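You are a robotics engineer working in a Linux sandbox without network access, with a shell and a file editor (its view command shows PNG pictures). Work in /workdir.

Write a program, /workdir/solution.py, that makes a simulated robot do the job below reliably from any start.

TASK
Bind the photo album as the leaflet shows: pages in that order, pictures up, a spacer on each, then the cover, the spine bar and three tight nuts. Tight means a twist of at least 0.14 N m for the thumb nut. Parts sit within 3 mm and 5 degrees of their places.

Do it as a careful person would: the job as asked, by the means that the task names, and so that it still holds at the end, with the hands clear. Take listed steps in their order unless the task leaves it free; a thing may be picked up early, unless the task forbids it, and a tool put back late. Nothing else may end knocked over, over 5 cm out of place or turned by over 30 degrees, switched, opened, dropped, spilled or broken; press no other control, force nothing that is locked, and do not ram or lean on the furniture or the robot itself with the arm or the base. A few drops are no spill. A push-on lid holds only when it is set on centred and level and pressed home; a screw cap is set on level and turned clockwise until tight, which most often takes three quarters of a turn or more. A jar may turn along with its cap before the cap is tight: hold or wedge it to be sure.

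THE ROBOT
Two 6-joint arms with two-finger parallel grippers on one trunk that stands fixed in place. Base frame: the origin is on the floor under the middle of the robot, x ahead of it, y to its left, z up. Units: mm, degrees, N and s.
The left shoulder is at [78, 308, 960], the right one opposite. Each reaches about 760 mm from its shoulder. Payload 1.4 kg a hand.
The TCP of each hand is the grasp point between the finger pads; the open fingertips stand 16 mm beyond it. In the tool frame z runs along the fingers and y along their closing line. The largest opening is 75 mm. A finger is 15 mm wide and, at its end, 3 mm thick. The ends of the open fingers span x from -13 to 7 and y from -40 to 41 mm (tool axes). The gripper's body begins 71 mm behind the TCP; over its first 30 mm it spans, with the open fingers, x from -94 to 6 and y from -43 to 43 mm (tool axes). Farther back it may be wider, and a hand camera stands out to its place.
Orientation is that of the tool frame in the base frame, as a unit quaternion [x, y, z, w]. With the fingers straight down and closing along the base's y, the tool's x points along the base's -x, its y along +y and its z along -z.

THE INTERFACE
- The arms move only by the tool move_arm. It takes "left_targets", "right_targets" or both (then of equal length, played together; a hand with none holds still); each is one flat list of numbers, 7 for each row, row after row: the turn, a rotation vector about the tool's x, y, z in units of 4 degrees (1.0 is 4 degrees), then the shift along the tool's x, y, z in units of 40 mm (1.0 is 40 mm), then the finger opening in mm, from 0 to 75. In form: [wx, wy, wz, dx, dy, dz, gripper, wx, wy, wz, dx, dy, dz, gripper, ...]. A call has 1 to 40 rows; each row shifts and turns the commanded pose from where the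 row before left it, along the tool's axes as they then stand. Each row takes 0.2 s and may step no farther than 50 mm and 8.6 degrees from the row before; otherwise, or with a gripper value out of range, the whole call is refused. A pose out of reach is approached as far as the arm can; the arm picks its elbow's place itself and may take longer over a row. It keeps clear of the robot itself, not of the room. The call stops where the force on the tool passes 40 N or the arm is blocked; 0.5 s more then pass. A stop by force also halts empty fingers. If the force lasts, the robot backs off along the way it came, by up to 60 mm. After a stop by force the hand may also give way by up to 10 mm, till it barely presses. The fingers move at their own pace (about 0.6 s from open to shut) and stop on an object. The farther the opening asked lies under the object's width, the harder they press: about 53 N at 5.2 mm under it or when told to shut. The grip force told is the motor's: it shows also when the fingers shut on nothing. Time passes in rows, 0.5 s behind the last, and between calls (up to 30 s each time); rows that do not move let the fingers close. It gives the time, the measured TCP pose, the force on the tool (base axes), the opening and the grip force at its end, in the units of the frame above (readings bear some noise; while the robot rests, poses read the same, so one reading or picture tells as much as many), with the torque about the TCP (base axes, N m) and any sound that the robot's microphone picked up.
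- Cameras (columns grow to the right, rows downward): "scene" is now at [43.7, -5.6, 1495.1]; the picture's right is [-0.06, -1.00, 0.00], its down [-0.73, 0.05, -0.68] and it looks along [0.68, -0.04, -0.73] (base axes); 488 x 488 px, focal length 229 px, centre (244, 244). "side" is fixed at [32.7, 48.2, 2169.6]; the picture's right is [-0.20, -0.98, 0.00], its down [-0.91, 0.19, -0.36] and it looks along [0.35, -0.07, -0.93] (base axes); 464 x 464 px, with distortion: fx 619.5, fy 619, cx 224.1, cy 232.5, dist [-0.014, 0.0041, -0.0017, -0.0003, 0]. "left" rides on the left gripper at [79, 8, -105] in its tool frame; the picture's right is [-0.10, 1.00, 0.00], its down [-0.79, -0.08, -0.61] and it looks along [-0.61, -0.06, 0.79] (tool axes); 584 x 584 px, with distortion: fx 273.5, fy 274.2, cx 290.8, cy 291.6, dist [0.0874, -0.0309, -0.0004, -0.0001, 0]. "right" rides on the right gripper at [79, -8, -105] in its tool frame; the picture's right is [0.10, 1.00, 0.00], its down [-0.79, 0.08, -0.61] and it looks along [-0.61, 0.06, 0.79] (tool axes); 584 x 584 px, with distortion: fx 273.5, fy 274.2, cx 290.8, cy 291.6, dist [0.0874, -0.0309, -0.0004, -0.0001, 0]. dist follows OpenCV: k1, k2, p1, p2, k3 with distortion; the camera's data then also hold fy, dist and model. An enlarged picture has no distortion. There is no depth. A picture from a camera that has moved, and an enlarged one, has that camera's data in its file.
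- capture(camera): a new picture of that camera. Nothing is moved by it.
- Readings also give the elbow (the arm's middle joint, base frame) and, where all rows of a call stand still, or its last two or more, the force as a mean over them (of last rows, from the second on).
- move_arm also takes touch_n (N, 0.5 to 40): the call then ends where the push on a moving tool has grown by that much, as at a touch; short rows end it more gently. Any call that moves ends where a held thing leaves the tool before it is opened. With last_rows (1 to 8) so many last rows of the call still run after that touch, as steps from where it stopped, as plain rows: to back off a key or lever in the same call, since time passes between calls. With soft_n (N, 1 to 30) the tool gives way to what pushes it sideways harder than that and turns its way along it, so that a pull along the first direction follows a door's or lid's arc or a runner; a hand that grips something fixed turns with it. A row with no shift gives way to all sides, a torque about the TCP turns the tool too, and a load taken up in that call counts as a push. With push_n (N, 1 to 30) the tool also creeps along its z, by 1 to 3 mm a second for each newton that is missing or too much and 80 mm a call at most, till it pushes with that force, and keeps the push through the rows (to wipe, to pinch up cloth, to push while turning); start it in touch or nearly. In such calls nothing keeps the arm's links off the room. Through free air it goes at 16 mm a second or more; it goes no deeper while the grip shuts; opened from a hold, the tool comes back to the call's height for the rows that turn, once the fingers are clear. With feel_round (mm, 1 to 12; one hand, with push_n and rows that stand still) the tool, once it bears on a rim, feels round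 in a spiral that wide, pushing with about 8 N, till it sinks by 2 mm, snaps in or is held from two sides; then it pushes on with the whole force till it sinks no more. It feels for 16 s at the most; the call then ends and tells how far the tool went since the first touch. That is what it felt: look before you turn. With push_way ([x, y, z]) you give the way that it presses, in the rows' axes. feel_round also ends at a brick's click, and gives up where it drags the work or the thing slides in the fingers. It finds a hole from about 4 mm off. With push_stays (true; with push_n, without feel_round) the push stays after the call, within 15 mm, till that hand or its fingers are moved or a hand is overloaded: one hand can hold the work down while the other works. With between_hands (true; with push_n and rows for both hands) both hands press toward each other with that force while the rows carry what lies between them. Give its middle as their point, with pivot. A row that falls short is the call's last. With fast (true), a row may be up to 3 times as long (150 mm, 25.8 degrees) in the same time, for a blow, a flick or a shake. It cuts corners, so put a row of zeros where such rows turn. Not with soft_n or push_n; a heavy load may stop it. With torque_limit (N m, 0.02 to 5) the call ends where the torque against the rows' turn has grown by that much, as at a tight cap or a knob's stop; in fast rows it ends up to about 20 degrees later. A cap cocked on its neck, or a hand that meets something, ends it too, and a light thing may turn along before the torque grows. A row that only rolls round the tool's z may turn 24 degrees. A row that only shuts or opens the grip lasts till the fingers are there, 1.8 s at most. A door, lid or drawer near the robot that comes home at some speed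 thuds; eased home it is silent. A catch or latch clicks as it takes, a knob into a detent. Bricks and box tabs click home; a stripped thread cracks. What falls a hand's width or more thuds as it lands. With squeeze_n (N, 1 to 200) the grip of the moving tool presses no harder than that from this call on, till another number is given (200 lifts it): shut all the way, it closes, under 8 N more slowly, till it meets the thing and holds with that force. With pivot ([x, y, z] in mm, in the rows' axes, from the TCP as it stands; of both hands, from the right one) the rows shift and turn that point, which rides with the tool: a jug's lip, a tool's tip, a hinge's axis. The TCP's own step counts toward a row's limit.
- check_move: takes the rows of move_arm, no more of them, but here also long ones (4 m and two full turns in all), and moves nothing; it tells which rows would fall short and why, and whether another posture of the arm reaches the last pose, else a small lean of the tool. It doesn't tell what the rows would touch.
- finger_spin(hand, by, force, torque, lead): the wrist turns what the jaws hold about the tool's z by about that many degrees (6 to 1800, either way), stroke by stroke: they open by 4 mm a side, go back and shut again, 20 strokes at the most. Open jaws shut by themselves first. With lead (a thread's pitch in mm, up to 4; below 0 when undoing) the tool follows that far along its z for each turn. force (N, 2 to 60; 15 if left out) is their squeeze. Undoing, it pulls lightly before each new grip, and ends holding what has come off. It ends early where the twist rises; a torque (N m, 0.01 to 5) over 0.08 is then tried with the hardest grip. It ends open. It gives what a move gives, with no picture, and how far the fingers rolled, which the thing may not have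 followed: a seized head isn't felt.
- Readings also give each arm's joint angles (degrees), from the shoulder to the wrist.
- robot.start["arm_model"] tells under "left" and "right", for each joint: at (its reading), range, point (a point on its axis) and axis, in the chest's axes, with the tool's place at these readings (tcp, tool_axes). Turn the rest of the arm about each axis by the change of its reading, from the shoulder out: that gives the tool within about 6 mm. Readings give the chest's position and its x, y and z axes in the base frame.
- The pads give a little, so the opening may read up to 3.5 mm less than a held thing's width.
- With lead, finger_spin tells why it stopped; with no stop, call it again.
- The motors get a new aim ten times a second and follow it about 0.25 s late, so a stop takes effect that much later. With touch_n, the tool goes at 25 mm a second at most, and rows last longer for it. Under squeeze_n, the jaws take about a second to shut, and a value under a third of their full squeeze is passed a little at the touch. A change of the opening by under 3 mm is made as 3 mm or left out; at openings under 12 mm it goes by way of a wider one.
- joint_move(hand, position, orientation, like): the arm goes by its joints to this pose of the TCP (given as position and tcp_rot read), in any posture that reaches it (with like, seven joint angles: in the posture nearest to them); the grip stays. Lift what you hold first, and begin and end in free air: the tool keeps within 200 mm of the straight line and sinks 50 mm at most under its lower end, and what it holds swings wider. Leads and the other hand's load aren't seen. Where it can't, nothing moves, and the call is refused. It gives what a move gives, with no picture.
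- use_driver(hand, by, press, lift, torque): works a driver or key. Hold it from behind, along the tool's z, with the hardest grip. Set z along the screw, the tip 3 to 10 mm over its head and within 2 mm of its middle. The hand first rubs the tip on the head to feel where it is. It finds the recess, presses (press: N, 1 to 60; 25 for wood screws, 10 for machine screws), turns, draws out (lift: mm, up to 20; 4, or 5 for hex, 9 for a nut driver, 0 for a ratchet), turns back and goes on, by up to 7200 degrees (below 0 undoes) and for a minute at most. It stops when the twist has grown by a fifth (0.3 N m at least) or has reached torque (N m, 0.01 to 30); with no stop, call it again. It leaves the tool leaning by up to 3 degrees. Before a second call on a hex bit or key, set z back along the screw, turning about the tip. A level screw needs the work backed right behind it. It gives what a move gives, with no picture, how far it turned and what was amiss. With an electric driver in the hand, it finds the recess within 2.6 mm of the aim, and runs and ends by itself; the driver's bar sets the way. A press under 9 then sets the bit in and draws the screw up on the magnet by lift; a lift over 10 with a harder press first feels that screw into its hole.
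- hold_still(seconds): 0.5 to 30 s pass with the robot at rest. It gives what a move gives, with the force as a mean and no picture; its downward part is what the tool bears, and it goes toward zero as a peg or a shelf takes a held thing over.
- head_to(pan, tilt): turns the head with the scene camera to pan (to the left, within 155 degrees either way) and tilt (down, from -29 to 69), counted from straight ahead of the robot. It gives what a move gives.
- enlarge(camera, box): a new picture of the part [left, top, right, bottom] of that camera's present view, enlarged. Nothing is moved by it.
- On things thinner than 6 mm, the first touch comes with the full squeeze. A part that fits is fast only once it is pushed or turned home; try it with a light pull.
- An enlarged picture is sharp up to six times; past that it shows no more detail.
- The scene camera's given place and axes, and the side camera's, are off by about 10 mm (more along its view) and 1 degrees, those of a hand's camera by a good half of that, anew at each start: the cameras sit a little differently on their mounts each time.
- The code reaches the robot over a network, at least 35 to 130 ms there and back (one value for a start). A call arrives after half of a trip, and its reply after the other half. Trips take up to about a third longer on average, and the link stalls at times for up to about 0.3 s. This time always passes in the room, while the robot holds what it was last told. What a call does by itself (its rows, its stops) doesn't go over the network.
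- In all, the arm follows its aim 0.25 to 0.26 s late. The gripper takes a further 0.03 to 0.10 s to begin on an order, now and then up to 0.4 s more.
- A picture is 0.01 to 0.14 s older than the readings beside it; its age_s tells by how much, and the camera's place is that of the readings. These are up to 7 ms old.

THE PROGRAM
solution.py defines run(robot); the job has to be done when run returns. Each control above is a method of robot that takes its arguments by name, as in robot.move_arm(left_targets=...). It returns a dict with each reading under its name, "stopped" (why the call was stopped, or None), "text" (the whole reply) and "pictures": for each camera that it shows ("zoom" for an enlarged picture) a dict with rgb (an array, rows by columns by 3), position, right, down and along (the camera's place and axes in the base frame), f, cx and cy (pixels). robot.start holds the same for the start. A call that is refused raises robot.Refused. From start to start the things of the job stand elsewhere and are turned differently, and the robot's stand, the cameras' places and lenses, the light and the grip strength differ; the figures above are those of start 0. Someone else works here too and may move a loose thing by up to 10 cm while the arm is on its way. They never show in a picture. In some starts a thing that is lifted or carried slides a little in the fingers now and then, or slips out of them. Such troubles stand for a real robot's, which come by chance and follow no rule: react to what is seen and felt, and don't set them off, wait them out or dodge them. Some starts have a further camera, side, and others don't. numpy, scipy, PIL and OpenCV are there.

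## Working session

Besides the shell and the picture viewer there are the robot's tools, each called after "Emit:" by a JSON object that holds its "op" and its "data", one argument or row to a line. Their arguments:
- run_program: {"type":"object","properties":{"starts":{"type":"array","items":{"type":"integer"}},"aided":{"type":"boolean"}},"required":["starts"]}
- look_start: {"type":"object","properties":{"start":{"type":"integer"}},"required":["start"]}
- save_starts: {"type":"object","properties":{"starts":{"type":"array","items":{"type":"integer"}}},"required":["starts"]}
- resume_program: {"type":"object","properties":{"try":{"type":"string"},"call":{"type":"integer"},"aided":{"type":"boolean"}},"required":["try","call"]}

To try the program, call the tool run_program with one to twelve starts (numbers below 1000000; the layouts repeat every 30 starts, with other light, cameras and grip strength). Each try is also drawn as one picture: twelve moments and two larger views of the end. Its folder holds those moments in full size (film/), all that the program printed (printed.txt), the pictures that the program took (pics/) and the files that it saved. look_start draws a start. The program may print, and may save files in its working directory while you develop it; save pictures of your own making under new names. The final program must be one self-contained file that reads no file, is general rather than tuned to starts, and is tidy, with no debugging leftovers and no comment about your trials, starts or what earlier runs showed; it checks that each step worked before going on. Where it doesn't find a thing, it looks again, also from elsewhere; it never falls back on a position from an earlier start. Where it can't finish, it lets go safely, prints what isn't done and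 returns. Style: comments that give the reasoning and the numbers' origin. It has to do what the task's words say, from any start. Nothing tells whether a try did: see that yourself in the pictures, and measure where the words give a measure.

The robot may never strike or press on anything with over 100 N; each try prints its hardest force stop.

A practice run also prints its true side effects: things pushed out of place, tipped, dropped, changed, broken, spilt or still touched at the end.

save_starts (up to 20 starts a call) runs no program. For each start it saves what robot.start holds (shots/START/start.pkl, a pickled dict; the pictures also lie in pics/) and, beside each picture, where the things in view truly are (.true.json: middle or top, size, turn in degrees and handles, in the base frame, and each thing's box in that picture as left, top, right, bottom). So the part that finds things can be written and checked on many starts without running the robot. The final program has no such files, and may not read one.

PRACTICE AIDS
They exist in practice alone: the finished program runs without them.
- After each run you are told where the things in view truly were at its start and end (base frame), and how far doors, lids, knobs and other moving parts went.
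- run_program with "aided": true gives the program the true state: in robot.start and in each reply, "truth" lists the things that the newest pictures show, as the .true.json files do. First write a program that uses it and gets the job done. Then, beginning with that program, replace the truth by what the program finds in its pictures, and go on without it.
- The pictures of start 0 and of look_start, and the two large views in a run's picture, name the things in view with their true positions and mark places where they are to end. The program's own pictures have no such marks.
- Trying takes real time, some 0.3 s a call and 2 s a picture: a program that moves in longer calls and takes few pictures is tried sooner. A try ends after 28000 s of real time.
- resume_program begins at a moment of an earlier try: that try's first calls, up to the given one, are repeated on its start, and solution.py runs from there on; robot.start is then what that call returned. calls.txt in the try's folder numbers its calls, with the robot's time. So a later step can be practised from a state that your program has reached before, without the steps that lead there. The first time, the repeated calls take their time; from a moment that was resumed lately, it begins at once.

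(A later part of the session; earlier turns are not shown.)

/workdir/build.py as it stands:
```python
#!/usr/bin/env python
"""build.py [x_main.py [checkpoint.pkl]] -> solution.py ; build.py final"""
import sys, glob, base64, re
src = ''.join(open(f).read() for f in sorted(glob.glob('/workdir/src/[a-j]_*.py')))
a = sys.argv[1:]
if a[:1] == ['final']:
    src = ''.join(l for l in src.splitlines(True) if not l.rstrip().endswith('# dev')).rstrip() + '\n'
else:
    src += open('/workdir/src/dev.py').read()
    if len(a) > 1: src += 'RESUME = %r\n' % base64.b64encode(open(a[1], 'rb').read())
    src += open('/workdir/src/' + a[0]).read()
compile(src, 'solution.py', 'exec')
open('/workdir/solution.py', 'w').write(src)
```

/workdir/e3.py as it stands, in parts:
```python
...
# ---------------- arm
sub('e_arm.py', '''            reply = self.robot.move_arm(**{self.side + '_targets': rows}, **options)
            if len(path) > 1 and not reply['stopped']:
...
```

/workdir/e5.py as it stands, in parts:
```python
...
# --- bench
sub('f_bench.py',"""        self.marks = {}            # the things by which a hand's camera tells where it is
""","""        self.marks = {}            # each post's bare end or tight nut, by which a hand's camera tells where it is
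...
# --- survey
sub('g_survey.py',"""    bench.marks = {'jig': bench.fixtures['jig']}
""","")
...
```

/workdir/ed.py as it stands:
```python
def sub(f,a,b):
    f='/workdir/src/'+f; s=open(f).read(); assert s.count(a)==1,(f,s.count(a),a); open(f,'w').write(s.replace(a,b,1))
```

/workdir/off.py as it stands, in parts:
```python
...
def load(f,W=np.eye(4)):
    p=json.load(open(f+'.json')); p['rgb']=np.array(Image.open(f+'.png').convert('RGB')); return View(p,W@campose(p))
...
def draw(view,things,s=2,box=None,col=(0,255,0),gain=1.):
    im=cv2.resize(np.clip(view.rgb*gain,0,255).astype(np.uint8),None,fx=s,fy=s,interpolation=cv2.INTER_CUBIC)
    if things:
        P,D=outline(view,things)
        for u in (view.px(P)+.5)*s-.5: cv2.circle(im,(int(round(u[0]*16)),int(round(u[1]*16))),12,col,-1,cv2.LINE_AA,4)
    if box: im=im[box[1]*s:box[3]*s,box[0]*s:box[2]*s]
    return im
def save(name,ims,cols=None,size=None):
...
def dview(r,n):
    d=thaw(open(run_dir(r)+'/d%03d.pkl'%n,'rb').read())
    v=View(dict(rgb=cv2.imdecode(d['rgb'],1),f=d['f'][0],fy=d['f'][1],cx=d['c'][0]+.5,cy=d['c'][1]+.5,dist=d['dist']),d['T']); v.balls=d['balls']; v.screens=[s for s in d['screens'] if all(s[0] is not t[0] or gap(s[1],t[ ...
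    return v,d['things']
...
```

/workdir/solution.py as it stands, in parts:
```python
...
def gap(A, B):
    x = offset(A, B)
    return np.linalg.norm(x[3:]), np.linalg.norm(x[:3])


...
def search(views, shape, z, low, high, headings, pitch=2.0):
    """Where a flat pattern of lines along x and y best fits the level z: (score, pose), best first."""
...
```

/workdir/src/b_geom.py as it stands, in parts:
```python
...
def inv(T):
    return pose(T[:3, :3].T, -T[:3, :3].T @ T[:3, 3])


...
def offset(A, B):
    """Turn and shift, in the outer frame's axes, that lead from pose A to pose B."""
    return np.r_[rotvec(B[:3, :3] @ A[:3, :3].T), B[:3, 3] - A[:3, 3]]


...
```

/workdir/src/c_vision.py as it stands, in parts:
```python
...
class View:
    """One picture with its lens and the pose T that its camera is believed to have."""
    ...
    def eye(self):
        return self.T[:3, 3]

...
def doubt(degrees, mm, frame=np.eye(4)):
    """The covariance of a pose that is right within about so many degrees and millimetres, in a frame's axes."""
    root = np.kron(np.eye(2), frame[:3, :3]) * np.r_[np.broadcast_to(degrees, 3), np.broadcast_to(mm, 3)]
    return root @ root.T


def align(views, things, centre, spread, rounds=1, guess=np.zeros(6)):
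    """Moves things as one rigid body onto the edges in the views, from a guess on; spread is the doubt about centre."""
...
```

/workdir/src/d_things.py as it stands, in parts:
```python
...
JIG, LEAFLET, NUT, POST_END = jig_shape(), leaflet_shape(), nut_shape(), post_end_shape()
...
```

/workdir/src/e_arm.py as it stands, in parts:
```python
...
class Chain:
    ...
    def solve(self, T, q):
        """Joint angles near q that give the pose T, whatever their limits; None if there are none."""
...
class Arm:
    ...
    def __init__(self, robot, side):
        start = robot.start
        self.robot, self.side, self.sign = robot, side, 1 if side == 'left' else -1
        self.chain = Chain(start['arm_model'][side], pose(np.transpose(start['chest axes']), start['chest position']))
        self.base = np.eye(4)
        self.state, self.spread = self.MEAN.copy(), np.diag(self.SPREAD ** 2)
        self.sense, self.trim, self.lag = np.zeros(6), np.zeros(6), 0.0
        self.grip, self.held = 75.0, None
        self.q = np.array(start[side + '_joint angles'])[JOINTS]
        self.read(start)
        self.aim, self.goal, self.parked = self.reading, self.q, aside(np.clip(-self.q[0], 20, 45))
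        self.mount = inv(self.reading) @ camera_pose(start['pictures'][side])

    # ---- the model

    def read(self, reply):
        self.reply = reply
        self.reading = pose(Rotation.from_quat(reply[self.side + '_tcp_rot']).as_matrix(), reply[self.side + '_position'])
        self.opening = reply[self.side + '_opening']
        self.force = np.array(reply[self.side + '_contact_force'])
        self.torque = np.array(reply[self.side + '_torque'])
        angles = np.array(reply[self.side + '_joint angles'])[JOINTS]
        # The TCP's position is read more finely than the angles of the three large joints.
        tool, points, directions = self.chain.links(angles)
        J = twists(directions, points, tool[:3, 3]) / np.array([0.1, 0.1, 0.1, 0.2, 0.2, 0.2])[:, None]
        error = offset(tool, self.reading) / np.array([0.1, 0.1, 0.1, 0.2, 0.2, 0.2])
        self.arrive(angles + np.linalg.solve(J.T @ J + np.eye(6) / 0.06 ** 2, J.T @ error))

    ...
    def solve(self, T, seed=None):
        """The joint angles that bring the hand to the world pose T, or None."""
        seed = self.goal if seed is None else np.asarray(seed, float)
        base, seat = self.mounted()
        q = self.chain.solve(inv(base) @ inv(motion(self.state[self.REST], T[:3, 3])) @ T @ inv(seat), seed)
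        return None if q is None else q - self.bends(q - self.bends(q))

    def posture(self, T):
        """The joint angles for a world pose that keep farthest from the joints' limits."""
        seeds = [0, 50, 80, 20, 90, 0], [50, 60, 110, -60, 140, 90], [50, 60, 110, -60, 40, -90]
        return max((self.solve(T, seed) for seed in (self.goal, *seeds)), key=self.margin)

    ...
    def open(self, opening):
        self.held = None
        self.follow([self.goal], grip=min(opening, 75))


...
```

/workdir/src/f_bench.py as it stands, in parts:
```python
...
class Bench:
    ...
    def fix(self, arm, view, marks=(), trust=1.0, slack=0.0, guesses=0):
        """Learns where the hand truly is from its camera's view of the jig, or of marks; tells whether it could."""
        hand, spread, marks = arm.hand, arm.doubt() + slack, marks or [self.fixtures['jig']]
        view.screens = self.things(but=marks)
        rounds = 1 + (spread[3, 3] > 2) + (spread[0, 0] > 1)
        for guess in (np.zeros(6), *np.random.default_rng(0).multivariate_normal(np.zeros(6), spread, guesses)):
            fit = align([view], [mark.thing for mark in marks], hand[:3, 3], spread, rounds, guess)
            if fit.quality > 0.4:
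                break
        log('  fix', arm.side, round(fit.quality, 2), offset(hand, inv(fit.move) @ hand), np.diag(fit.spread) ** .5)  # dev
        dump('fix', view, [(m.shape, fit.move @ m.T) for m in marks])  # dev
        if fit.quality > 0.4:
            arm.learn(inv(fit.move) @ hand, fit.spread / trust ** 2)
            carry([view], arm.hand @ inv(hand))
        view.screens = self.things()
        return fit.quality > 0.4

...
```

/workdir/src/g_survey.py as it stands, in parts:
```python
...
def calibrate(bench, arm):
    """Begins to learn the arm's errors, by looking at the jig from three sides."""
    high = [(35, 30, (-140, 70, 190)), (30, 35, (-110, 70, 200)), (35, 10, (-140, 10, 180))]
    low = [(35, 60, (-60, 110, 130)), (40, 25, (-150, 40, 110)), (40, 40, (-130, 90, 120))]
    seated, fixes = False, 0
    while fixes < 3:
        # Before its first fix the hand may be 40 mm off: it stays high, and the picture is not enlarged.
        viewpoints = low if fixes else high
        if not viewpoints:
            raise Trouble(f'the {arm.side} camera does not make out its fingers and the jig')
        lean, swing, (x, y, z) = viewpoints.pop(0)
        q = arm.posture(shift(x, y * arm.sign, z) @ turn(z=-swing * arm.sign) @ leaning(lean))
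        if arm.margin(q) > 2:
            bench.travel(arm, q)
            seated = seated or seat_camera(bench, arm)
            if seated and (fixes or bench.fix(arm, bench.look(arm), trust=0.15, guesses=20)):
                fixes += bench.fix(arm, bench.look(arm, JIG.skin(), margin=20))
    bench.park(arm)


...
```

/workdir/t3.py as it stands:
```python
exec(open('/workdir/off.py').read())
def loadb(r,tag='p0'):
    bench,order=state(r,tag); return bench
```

```bash
cd /workdir; cp solution_046.py solution.py; ./lg 047_start212 | grep -E 'mount|fix|jig' | cut -c1-200
```

```text
jig [0.46, 0.56, 0.63, 0.68, 0.58] 0.79
mount left 0.79 [-0.46 -0.02  0.49 -1.48 -2.61  4.78] #34
  fix left 0.72 [  2.67  -0.8    0.52 -10.05   4.6   15.54] [0.33 0.31 0.18 0.87 0.97 1.45] #35
  fix left 0.69 [ 0.19  0.24  0.02  0.63 -0.5   0.77] [0.1  0.1  0.06 0.35 0.39 0.41] #36
  fix left 0.64 [ 0.46  0.05  0.04 -0.62  1.04 -0.82] [0.06 0.1  0.07 0.31 0.15 0.22] #37
  fix left 0.66 [ 0.06 -0.08 -0.09  0.77 -0.59  0.21] [0.08 0.07 0.06 0.19 0.21 0.26] #38
mount right 0.74 [ 0.06 -0.18  0.02 -4.82  2.62 -0.59] #39
  fix right 0.69 [ -0.19  -0.5    3.28 -11.52  -3.16  15.98] [0.36 0.34 0.2  0.99 1.08 1.63] #40
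  fix right 0.67 [-0.3   0.18  0.01 -0.04  0.7   1.79] [0.1  0.1  0.06 0.37 0.38 0.43] #41
  fix right 0.66 [ 0.02 -0.37 -0.16 -0.49 -1.73  1.35] [0.07 0.1  0.07 0.32 0.15 0.25] #42
  fix right 0.61 [-0.2   0.07  0.1   0.39 -0.2  -0.46] [0.09 0.07 0.07 0.2  0.24 0.28] #43
```

```bash
cd /workdir; rm -f v/m.png; cat > t22.py <<'E'
exec(open('/workdir/t3.py').read())
bench=loadb('047_start212','ready'); arm=bench.right
v,th=dview('047_start212',40)
arm.state,arm.spread=arm.MEAN.copy(),np.diag(arm.SPREAD**2)
hand=v.T@inv(arm.mount); arm.q=arm.solve(hand,arm.posture(hand)); spread=arm.doubt()
print(np.diag(spread)**.5)
d='/workdir/runs/046_start212/pics/'
p=json.load(open(d+'044_right.json')); p['rgb']=np.array(Image.open(d+'044_right.png').convert('RGB'))
w=View(p,v.T); w.balls,w.screens=v.balls,v.screens
ims=[]
for name,view in (('dev',v),('final',w)):
    print(name)
    for guess in (np.zeros(6),*np.random.default_rng(0).multivariate_normal(np.zeros(6),spread,10)):
        fit=align([view],[(JIG,np.eye(4))],hand[:3,3],spread,3,guess)
        print('  %.2f'%fit.quality,offset(hand,inv(fit.move)@hand))
        if not guess.any(): ims.append(draw(view,[(JIG,fit.move)],3,(150,0,450,260)))
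save('m',ims,2)
E
time python t22.py
```

```text
[ 2.38  2.45  1.92 17.92 15.79 15.27]
dev
  0.68 [ -0.4   -0.66   3.22 -12.44  -2.56  16.62]
  0.44 [-1.29  0.78  2.57  3.86  6.3  -7.6 ]
  0.67 [ -0.31  -0.62   3.23 -12.15  -2.82  16.33]
  0.68 [ -0.35  -0.62   3.23 -12.21  -2.69  16.45]
  0.42 [-1.28  0.79  2.58  3.88  6.25 -7.61]
  0.68 [ -0.42  -0.67   3.22 -12.5   -2.51  16.67]
  0.68 [ -0.17  -0.5    3.29 -11.53  -3.24  15.98]
  0.41 [-1.31  0.81  2.59  3.92  6.34 -7.53]
  0.42 [ -1.86  -0.73   2.19   2.22   9.35 -14.64]
  0.69 [ -0.22  -0.45   3.29 -11.43  -3.11  16.17]
  0.69 [ -0.17  -0.48   3.3  -11.42  -3.24  15.96]
final
  0.69 [ -0.51  -0.4    3.42 -12.82  -3.98  14.92]
  0.70 [ -0.3   -0.27   3.49 -12.    -4.6   14.26]
  0.41 [ -2.08  -0.27   2.5    2.09   8.33 -15.28]
  0.69 [ -0.28  -0.24   3.5  -11.88  -4.64  14.24]
  0.69 [ -0.34  -0.28   3.48 -12.12  -4.46  14.44]
  0.69 [ -0.38  -0.36   3.45 -12.46  -4.34  14.51]
  0.70 [ -0.31  -0.26   3.49 -11.99  -4.56  14.31]
  0.42 [-1.27  1.12  2.8   3.61  4.57 -9.06]
  0.69 [ -0.35  -0.35   3.46 -12.38  -4.42  14.39]
  0.69 [ -0.49  -0.37   3.43 -12.67  -4.04  14.9 ]
  0.69 [ -0.41  -0.27   3.47 -12.19  -4.27  14.7 ]
real	0m3.303s
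user	0m5.741s
sys	0m0.140s
```

View /workdir/v/m.png

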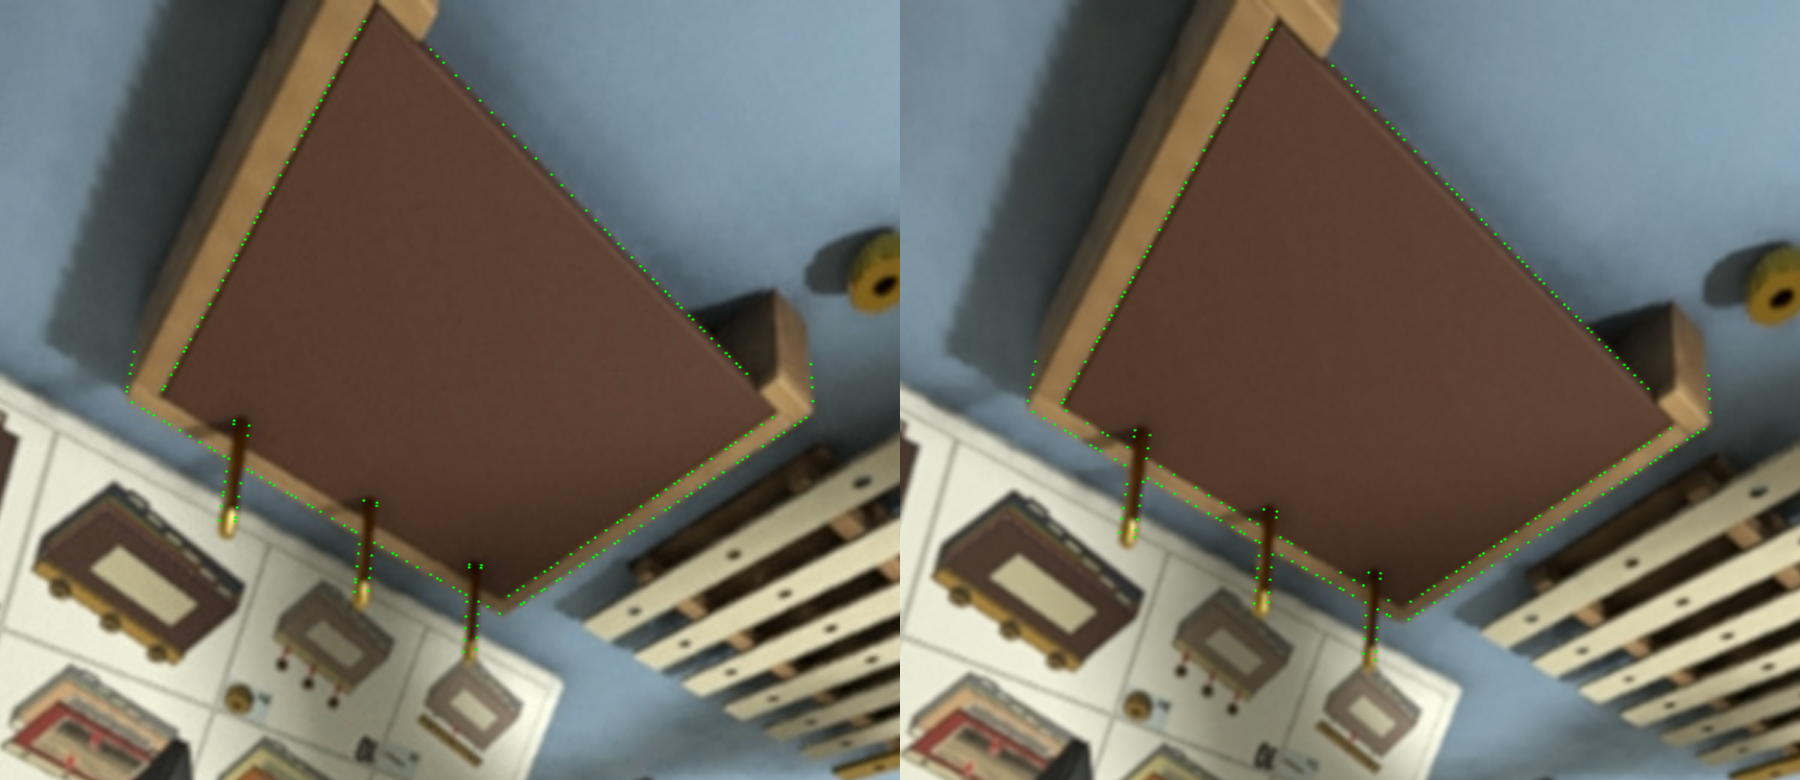

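```bash
cd /workdir; rm -f v/m.png; cat > t23.py <<'E'
exec(open('/workdir/off.py').read())
# the table tiles of seek_part mark the slips: five enlarges in a row
for s in (216,217):
    L=[l.split() for l in open('/workdir/runs/046_start%d/calls.txt'%s)]
    names=[l[3] for l in L]
    for i in range(60,len(L)-6):
        if names[i:i+5]==['enlarge']*5 and names[i-1]!='enlarge': print(s,i+1,' '.join('%s:%s'%(l[1],l[3][:4]) for l in L[i-16:i+1]))
E
python t23.py; ls runs/046_start217/pics/*.png | wc -l; for s in 200 201 202 203 204 205 207 208 209 210 211; do ./lg 045_start$s | awk '/=== PART 13/{p=1} /=== NUT/{p=0} p' | grep -E '^shut|locate spine bar' | sed -n 3,4p | cut -c1-90 | tr '\n' ' '; echo; done
```

```text
216 386 471.9:move 472.9:hold 473.0:enla 474.1:move 474.9:move 476.3:move 477.1:move 477.9:move 478.7:move 480.5:move 483.2:move 484.3:hold 485.6:move 486.8:move 488.0:move 491.6:move 491.7:enla
216 655 799.7:enla 803.6:move 804.7:hold 804.8:enla 805.9:move 806.7:move 808.1:move 808.9:move 809.7:move 811.7:move 814.1:move 815.2:hold 816.5:move 817.7:move 818.9:move 821.8:move 821.9:enla
217 613 782.5:move 783.4:move 784.2:move 785.7:move 786.5:move 787.3:move 788.1:move 789.0:move 791.0:move 793.4:move 794.5:hold 795.9:move 797.1:move 798.5:move 799.7:move 802.4:move 802.5:enla
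217 641 811.7:hold 811.8:enla 812.8:move 813.6:move 815.0:move 815.9:move 816.7:move 817.5:move 819.4:move 821.9:move 823.0:hold 823.8:move 825.0:move 826.3:move 827.5:move 830.2:move 830.3:enla
281
shut 22.5 10.4 [-0.06 -0.23 -0.25  0.49 -0.74  0.83] [ 2.3  0.7 -0.3]   locate spine bar [0.82] [ 1.   -0.5  -0.44  2.17 -0.47  0.76] [0.11 0.95 0.1  0.21 0.47  
shut 21.8 16.8 [ 0.06 -0.1   0.14 -0.94 -0.12 -1.35] [-0.4  0.   1.1]   locate spine bar [0.71] [-0.08  0.12  0.14 -0.08  0.49  0.64] [0.15 1.01 0.11 0.18 0.58  
shut 22.3 13.4 [ 0.11  0.34 -0.01 -1.56 -0.48 -2.17] [-0.1 -0.6  0.9]   locate spine bar [0.79] [-0.04 -0.64  0.16  1.39  0.18 -0.06] [0.13 0.95 0.13 0.16 0.56  
shut 21.8 12.8 [-0.29  0.04  0.12  0.92  0.62  0.07] [0.6 0.3 1.4]   locate spine bar [0.71] [-0.22  0.37 -0.41  0.75  0.04  0.09] [0.15 0.99 0.1  0.19 0.41  
shut 21.9 12.5 [-0.09  0.09 -0.29  0.81 -0.95  0.73] [-1.5 -0.9  1.6]   locate spine bar [0.66] [-0.13 -0.72 -0.67 -0.02 -0.41  0.97] [0.15 1.28 0.12 0.28 0.61  
shut 21.8 12.7 [-0.28  0.05 -0.09  0.24  0.15  0.65] [-0.2 -0.8  0.3]   locate spine bar [0.71] [-0.16 -0.11  0.47 -0.07  0.35  0.67] [0.14 0.95 0.14 0.22 0.53  
shut 21.7 13.6 [ 0.13 -0.25  0.12  0.44  0.63 -1.1 ] [-0.8 -0.3  1.7]   locate spine bar [0.84] [-0.06  0.34  0.12  0.71  0.43  0.02] [0.13 0.89 0.11 0.16 0.55  
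shut 22.2 13.9 [-0.2  -0.25  0.05 -0.15 -0.65 -1.78] [1.  0.6 1. ]   locate spine bar [0.81] [-0.14 -0.59  0.19  0.78  0.13  0.25] [0.11 0.87 0.12 0.17 0.38  
shut 22.1 9.9 [-0.04  0.03 -0.1  -1.73 -0.53 -0.19] [ 0.2 -1.1 -0.3]   locate spine bar [0.72] [-0.2   0.42  0.    0.6  -0.02  0.01] [0.15 0.97 0.15 0.22 0.7   
shut 22.3 14.0 [-0.13 -0.07 -0.07 -0.7  -0.06 -1.5 ] [0.9 0.6 1.6]   locate spine bar [0.78] [-0.57  0.37 -0.51  2.23  0.28 -0.57] [0.13 1.   0.11 0.18 0.57  
shut 21.8 14.5 [-0.03 -0.58 -0.41  1.56 -0.8   1.09] [ 0.6 -0.3  2.2]   locate spine bar [0.63] [ 0.05  0.56 -0.52 -0.59  1.06  0.96] [0.16 0.98 0.19 0.29 0.6   
```

```bash
cd /workdir; cat > /tmp/e.py <<'E'
import sys; sys.path.insert(0,'/workdir')
from ed import sub
sub('f_bench.py', '''        for guess in (np.zeros(6), *np.random.default_rng(0).multivariate_normal(np.zeros(6), spread, guesses)):
            fit = align([view], [mark.thing for mark in marks], hand[:3, 3], spread, rounds, guess)
            if fit.quality > 0.4:
                break
''', '''        # The jig's frame has double edges, so it half fits some 30 mm off as well: the best of all guesses counts.
        starts = np.zeros(6), *np.random.default_rng(0).multivariate_normal(np.zeros(6), spread, guesses)
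        fits = [align([view], [mark.thing for mark in marks], hand[:3, 3], spread, rounds, guess) for guess in starts]
        fit = max(fits, key=lambda fit: fit.quality)
''')
sub('e_arm.py', '''        self.state, self.spread = self.MEAN.copy(), np.diag(self.SPREAD ** 2)
        self.sense''', '''        self.forget()
        self.sense''')
sub('e_arm.py', '''    # ---- the model

''', '''    # ---- the model

    def forget(self):
        """Goes back to what is known of such arms in general."""
        self.state, self.spread = self.MEAN.copy(), np.diag(self.SPREAD ** 2)

''')
sub('g_survey.py', '''        lean, swing, (x, y, z) = viewpoints.pop(0)
''', '''        if not fixes:
            arm.forget()      # a first fix that the enlarged picture has not borne out would mislead the next
        lean, swing, (x, y, z) = viewpoints.pop(0)
''')
E
python /tmp/e.py; python build.py final; python chk.py; diff solution_046.py solution.py
cat > t24.py <<'E'
exec(open('/workdir/t3.py').read())
import re,subprocess
for run in ['045_start%d'%s for s in range(200,212)]+['047_start212']:
    txt=subprocess.run(['/workdir/lg',run],capture_output=True,text=True).stdout
    out=[]
    for side in ('left','right'):
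        m=re.search(r'mount %s .*\n  fix %s (\S+) \[(.*?)\].*#(\d+)'%(side,side),txt)
        bench=loadb(run,'ready'); arm=getattr(bench,side); v,th=dview(run,int(m[3])); arm.forget()
        hand=v.T@inv(arm.mount); arm.q=arm.solve(hand,arm.posture(hand)); spread=arm.doubt()
        fits=[align([v],[(JIG,np.eye(4))],hand[:3,3],spread,3,g) for g in (np.zeros(6),*np.random.default_rng(0).multivariate_normal(np.zeros(6),spread,20))]
        best=max(fits,key=lambda f:f.quality); wrong=[f.quality for f in fits if gap(inv(f.move)@hand,inv(best.move)@hand)[0]>8]
        out.append('%s best %.2f (run %s) off %.1f  wrong %d max %.2f'%(side,best.quality,m[1],np.linalg.norm(offset(hand,inv(best.move)@hand)[3:]-np.array(m[2].split(),float)[3:]),len(wrong),max(wrong,default=0)))
    print(run,*out,sep=' | ')
E
time python t24.py
cat > t25.py <<'E'
exec(open('/workdir/off.py').read())
L=[l.split() for l in open('/workdir/runs/046_start223/calls.txt')]; names=[l[3] for l in L]
print([(i+1,L[i][1]) for i in range(30,len(L)-6) if names[i:i+5]==['enlarge']*5 and names[i-1]!='enlarge'])
print([(i+1,L[i][1]) for i in range(30,len(L)-6) if names[i:i+5]==['hold_still','enlarge','hold_still','enlarge','move_arm'] and float(L[i][1])<200])
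print(' '.join(os.path.basename(f)[:-4] for f in sorted(glob.glob('/workdir/runs/046_start223/pics/0[4-9]*.png')+glob.glob('/workdir/runs/046_start223/pics/1[0-6]?_*.png'))))
E
python t25.py
```

```text
unused ['run']
unused methods []
longest [(124, 1883), (124, 1662), (124, 980), (123, 1210), (122, 1699)]
600c600
<         self.state, self.spread = self.MEAN.copy(), np.diag(self.SPREAD ** 2)
---
>         self.forget()
609a610,613
>     def forget(self):
>         """Goes back to what is known of such arms in general."""
>         self.state, self.spread = self.MEAN.copy(), np.diag(self.SPREAD ** 2)
> 
897,900c901,904
<         for guess in (np.zeros(6), *np.random.default_rng(0).multivariate_normal(np.zeros(6), spread, guesses)):
<             fit = align([view], [mark.thing for mark in marks], hand[:3, 3], spread, rounds, guess)
<             if fit.quality > 0.4:
<                 break
---
>         # The jig's frame has double edges, so it half fits some 30 mm off as well: the best of all guesses counts.
>         starts = np.zeros(6), *np.random.default_rng(0).multivariate_normal(np.zeros(6), spread, guesses)
>         fits = [align([view], [mark.thing for mark in marks], hand[:3, 3], spread, rounds, guess) for guess in starts]
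>         fit = max(fits, key=lambda fit: fit.quality)
1181a1186,1187
>         if not fixes:
>             arm.forget()      # a first fix that the enlarged picture has not borne out would mislead the next
045_start200 | left best 0.75 (run 0.76) off 0.1  wrong 0 max 0.00 | right best 0.65 (run 0.64) off 0.7  wrong 2 max 0.25
045_start201 | left best 0.73 (run 0.73) off 0.3  wrong 1 max 0.20 | right best 0.71 (run 0.71) off 0.1  wrong 1 max 0.23
045_start202 | left best 0.72 (run 0.72) off 0.1  wrong 4 max 0.41 | right best 0.71 (run 0.71) off 0.1  wrong 7 max 0.32
045_start203 | left best 0.73 (run 0.72) off 0.2  wrong 4 max 0.29 | right best 0.74 (run 0.74) off 0.4  wrong 1 max 0.22
045_start204 | left best 0.73 (run 0.72) off 0.3  wrong 4 max 0.40 | right best 0.67 (run 0.68) off 0.1  wrong 1 max 0.26
045_start205 | left best 0.70 (run 0.7) off 0.2  wrong 4 max 0.19 | right best 0.69 (run 0.67) off 0.4  wrong 2 max 0.18
045_start206 | left best 0.72 (run 0.72) off 0.0  wrong 6 max 0.24 | right best 0.73 (run 0.72) off 0.3  wrong 2 max 0.22
045_start207 | left best 0.73 (run 0.73) off 0.1  wrong 0 max 0.00 | right best 0.70 (run 0.71) off 0.1  wrong 2 max 0.30
045_start208 | left best 0.71 (run 0.71) off 0.4  wrong 0 max 0.00 | right best 0.75 (run 0.74) off 0.4  wrong 4 max 0.48
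045_start209 | left best 0.69 (run 0.69) off 0.0  wrong 0 max 0.00 | right best 0.68 (run 0.67) off 0.6  wrong 2 max 0.23
045_start210 | left best 0.71 (run 0.71) off 0.1  wrong 1 max 0.29 | right best 0.67 (run 0.67) off 0.2  wrong 2 max 0.26
045_start211 | left best 0.65 (run 0.65) off 0.5  wrong 3 max 0.19 | right best 0.76 (run 0.75) off 0.5  wrong 2 max 0.24
047_start212 | left best 0.72 (run 0.72) off 0.3  wrong 2 max 0.43 | right best 0.69 (run 0.69) off 0.2  wrong 7 max 0.44
[(48, '51.3'), (966, '1443.5')]
[(57, '59.1'), (75, '94.4')]
041_zoom 043_right 045_zoom 049_zoom 052_zoom 055_zoom 056_zoom 057_zoom 058_zoom 059_zoom 060_zoom 061_zoom 062_zoom 066_zoom 068_zoom 076_zoom 084_zoom 088_zoom 090_zoom 100_zoom 108_zoom 109_zoom 112_zoom 123_zoom 128_zoom 143_zoom 144_zoom 148_zoom 149_zoom 155_zoom 156_zoom 162_zoom 163_zoom 165_zoom 168_zoom
real	0m58.076s
user	1m53.354s
sys	0m1.630s
```

```bash
cd /workdir; rm -f v/m.png; cat > t25.py <<'E'
exec(open('/workdir/off.py').read())
f=sorted(glob.glob('/workdir/runs/046_start223/pics/*_zoom.png'),key=lambda f:int(os.path.basename(f).split('_')[0]))
L=[l.split() for l in open('/workdir/runs/046_start223/calls.txt')]
en=[int(l[0]) for l in L if l[3]=='enlarge']; print(len(en),len(f))
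k=en.index(966); ims=[]
for j in (k-4,k-3,k-2,k-1,k+5,k+6):
    im=np.array(Image.open(f[j]).convert('RGB')); cv2.putText(im,str(en[j]),(8,40),0,1.3,(255,255,0),3); ims.append(im)
save('m',ims,3,400)
E
python t25.py
```

```text
272 272
```

View /workdir/v/m.png

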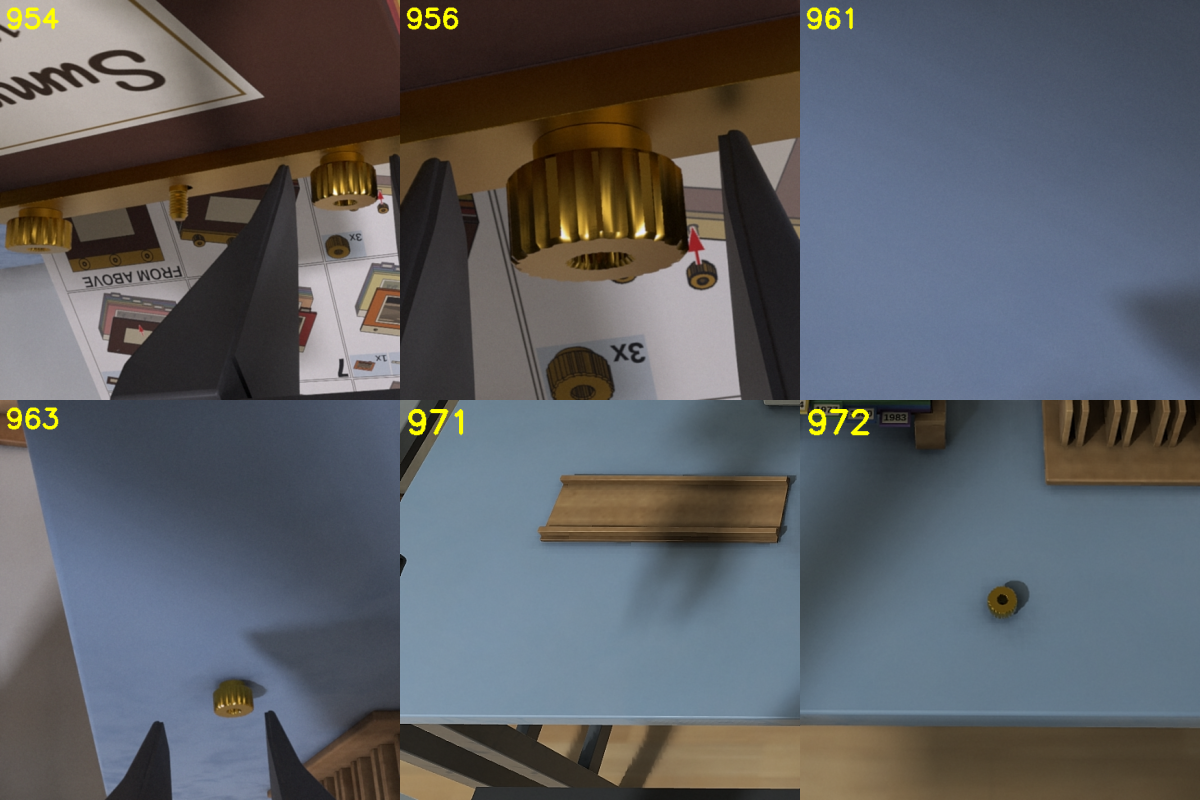

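```bash
cd /workdir; python build.py final; python chk.py; cmp solution.py solution_046.py; wc -l solution.py; ls runs | tail -2
```

```text
unused ['run']
unused methods []
longest [(124, 1883), (124, 1662), (124, 980), (123, 1210), (122, 1699)]
solution.py solution_046.py differ: byte 27711, line 600
1964 solution.py
046_start223
047_start212
```

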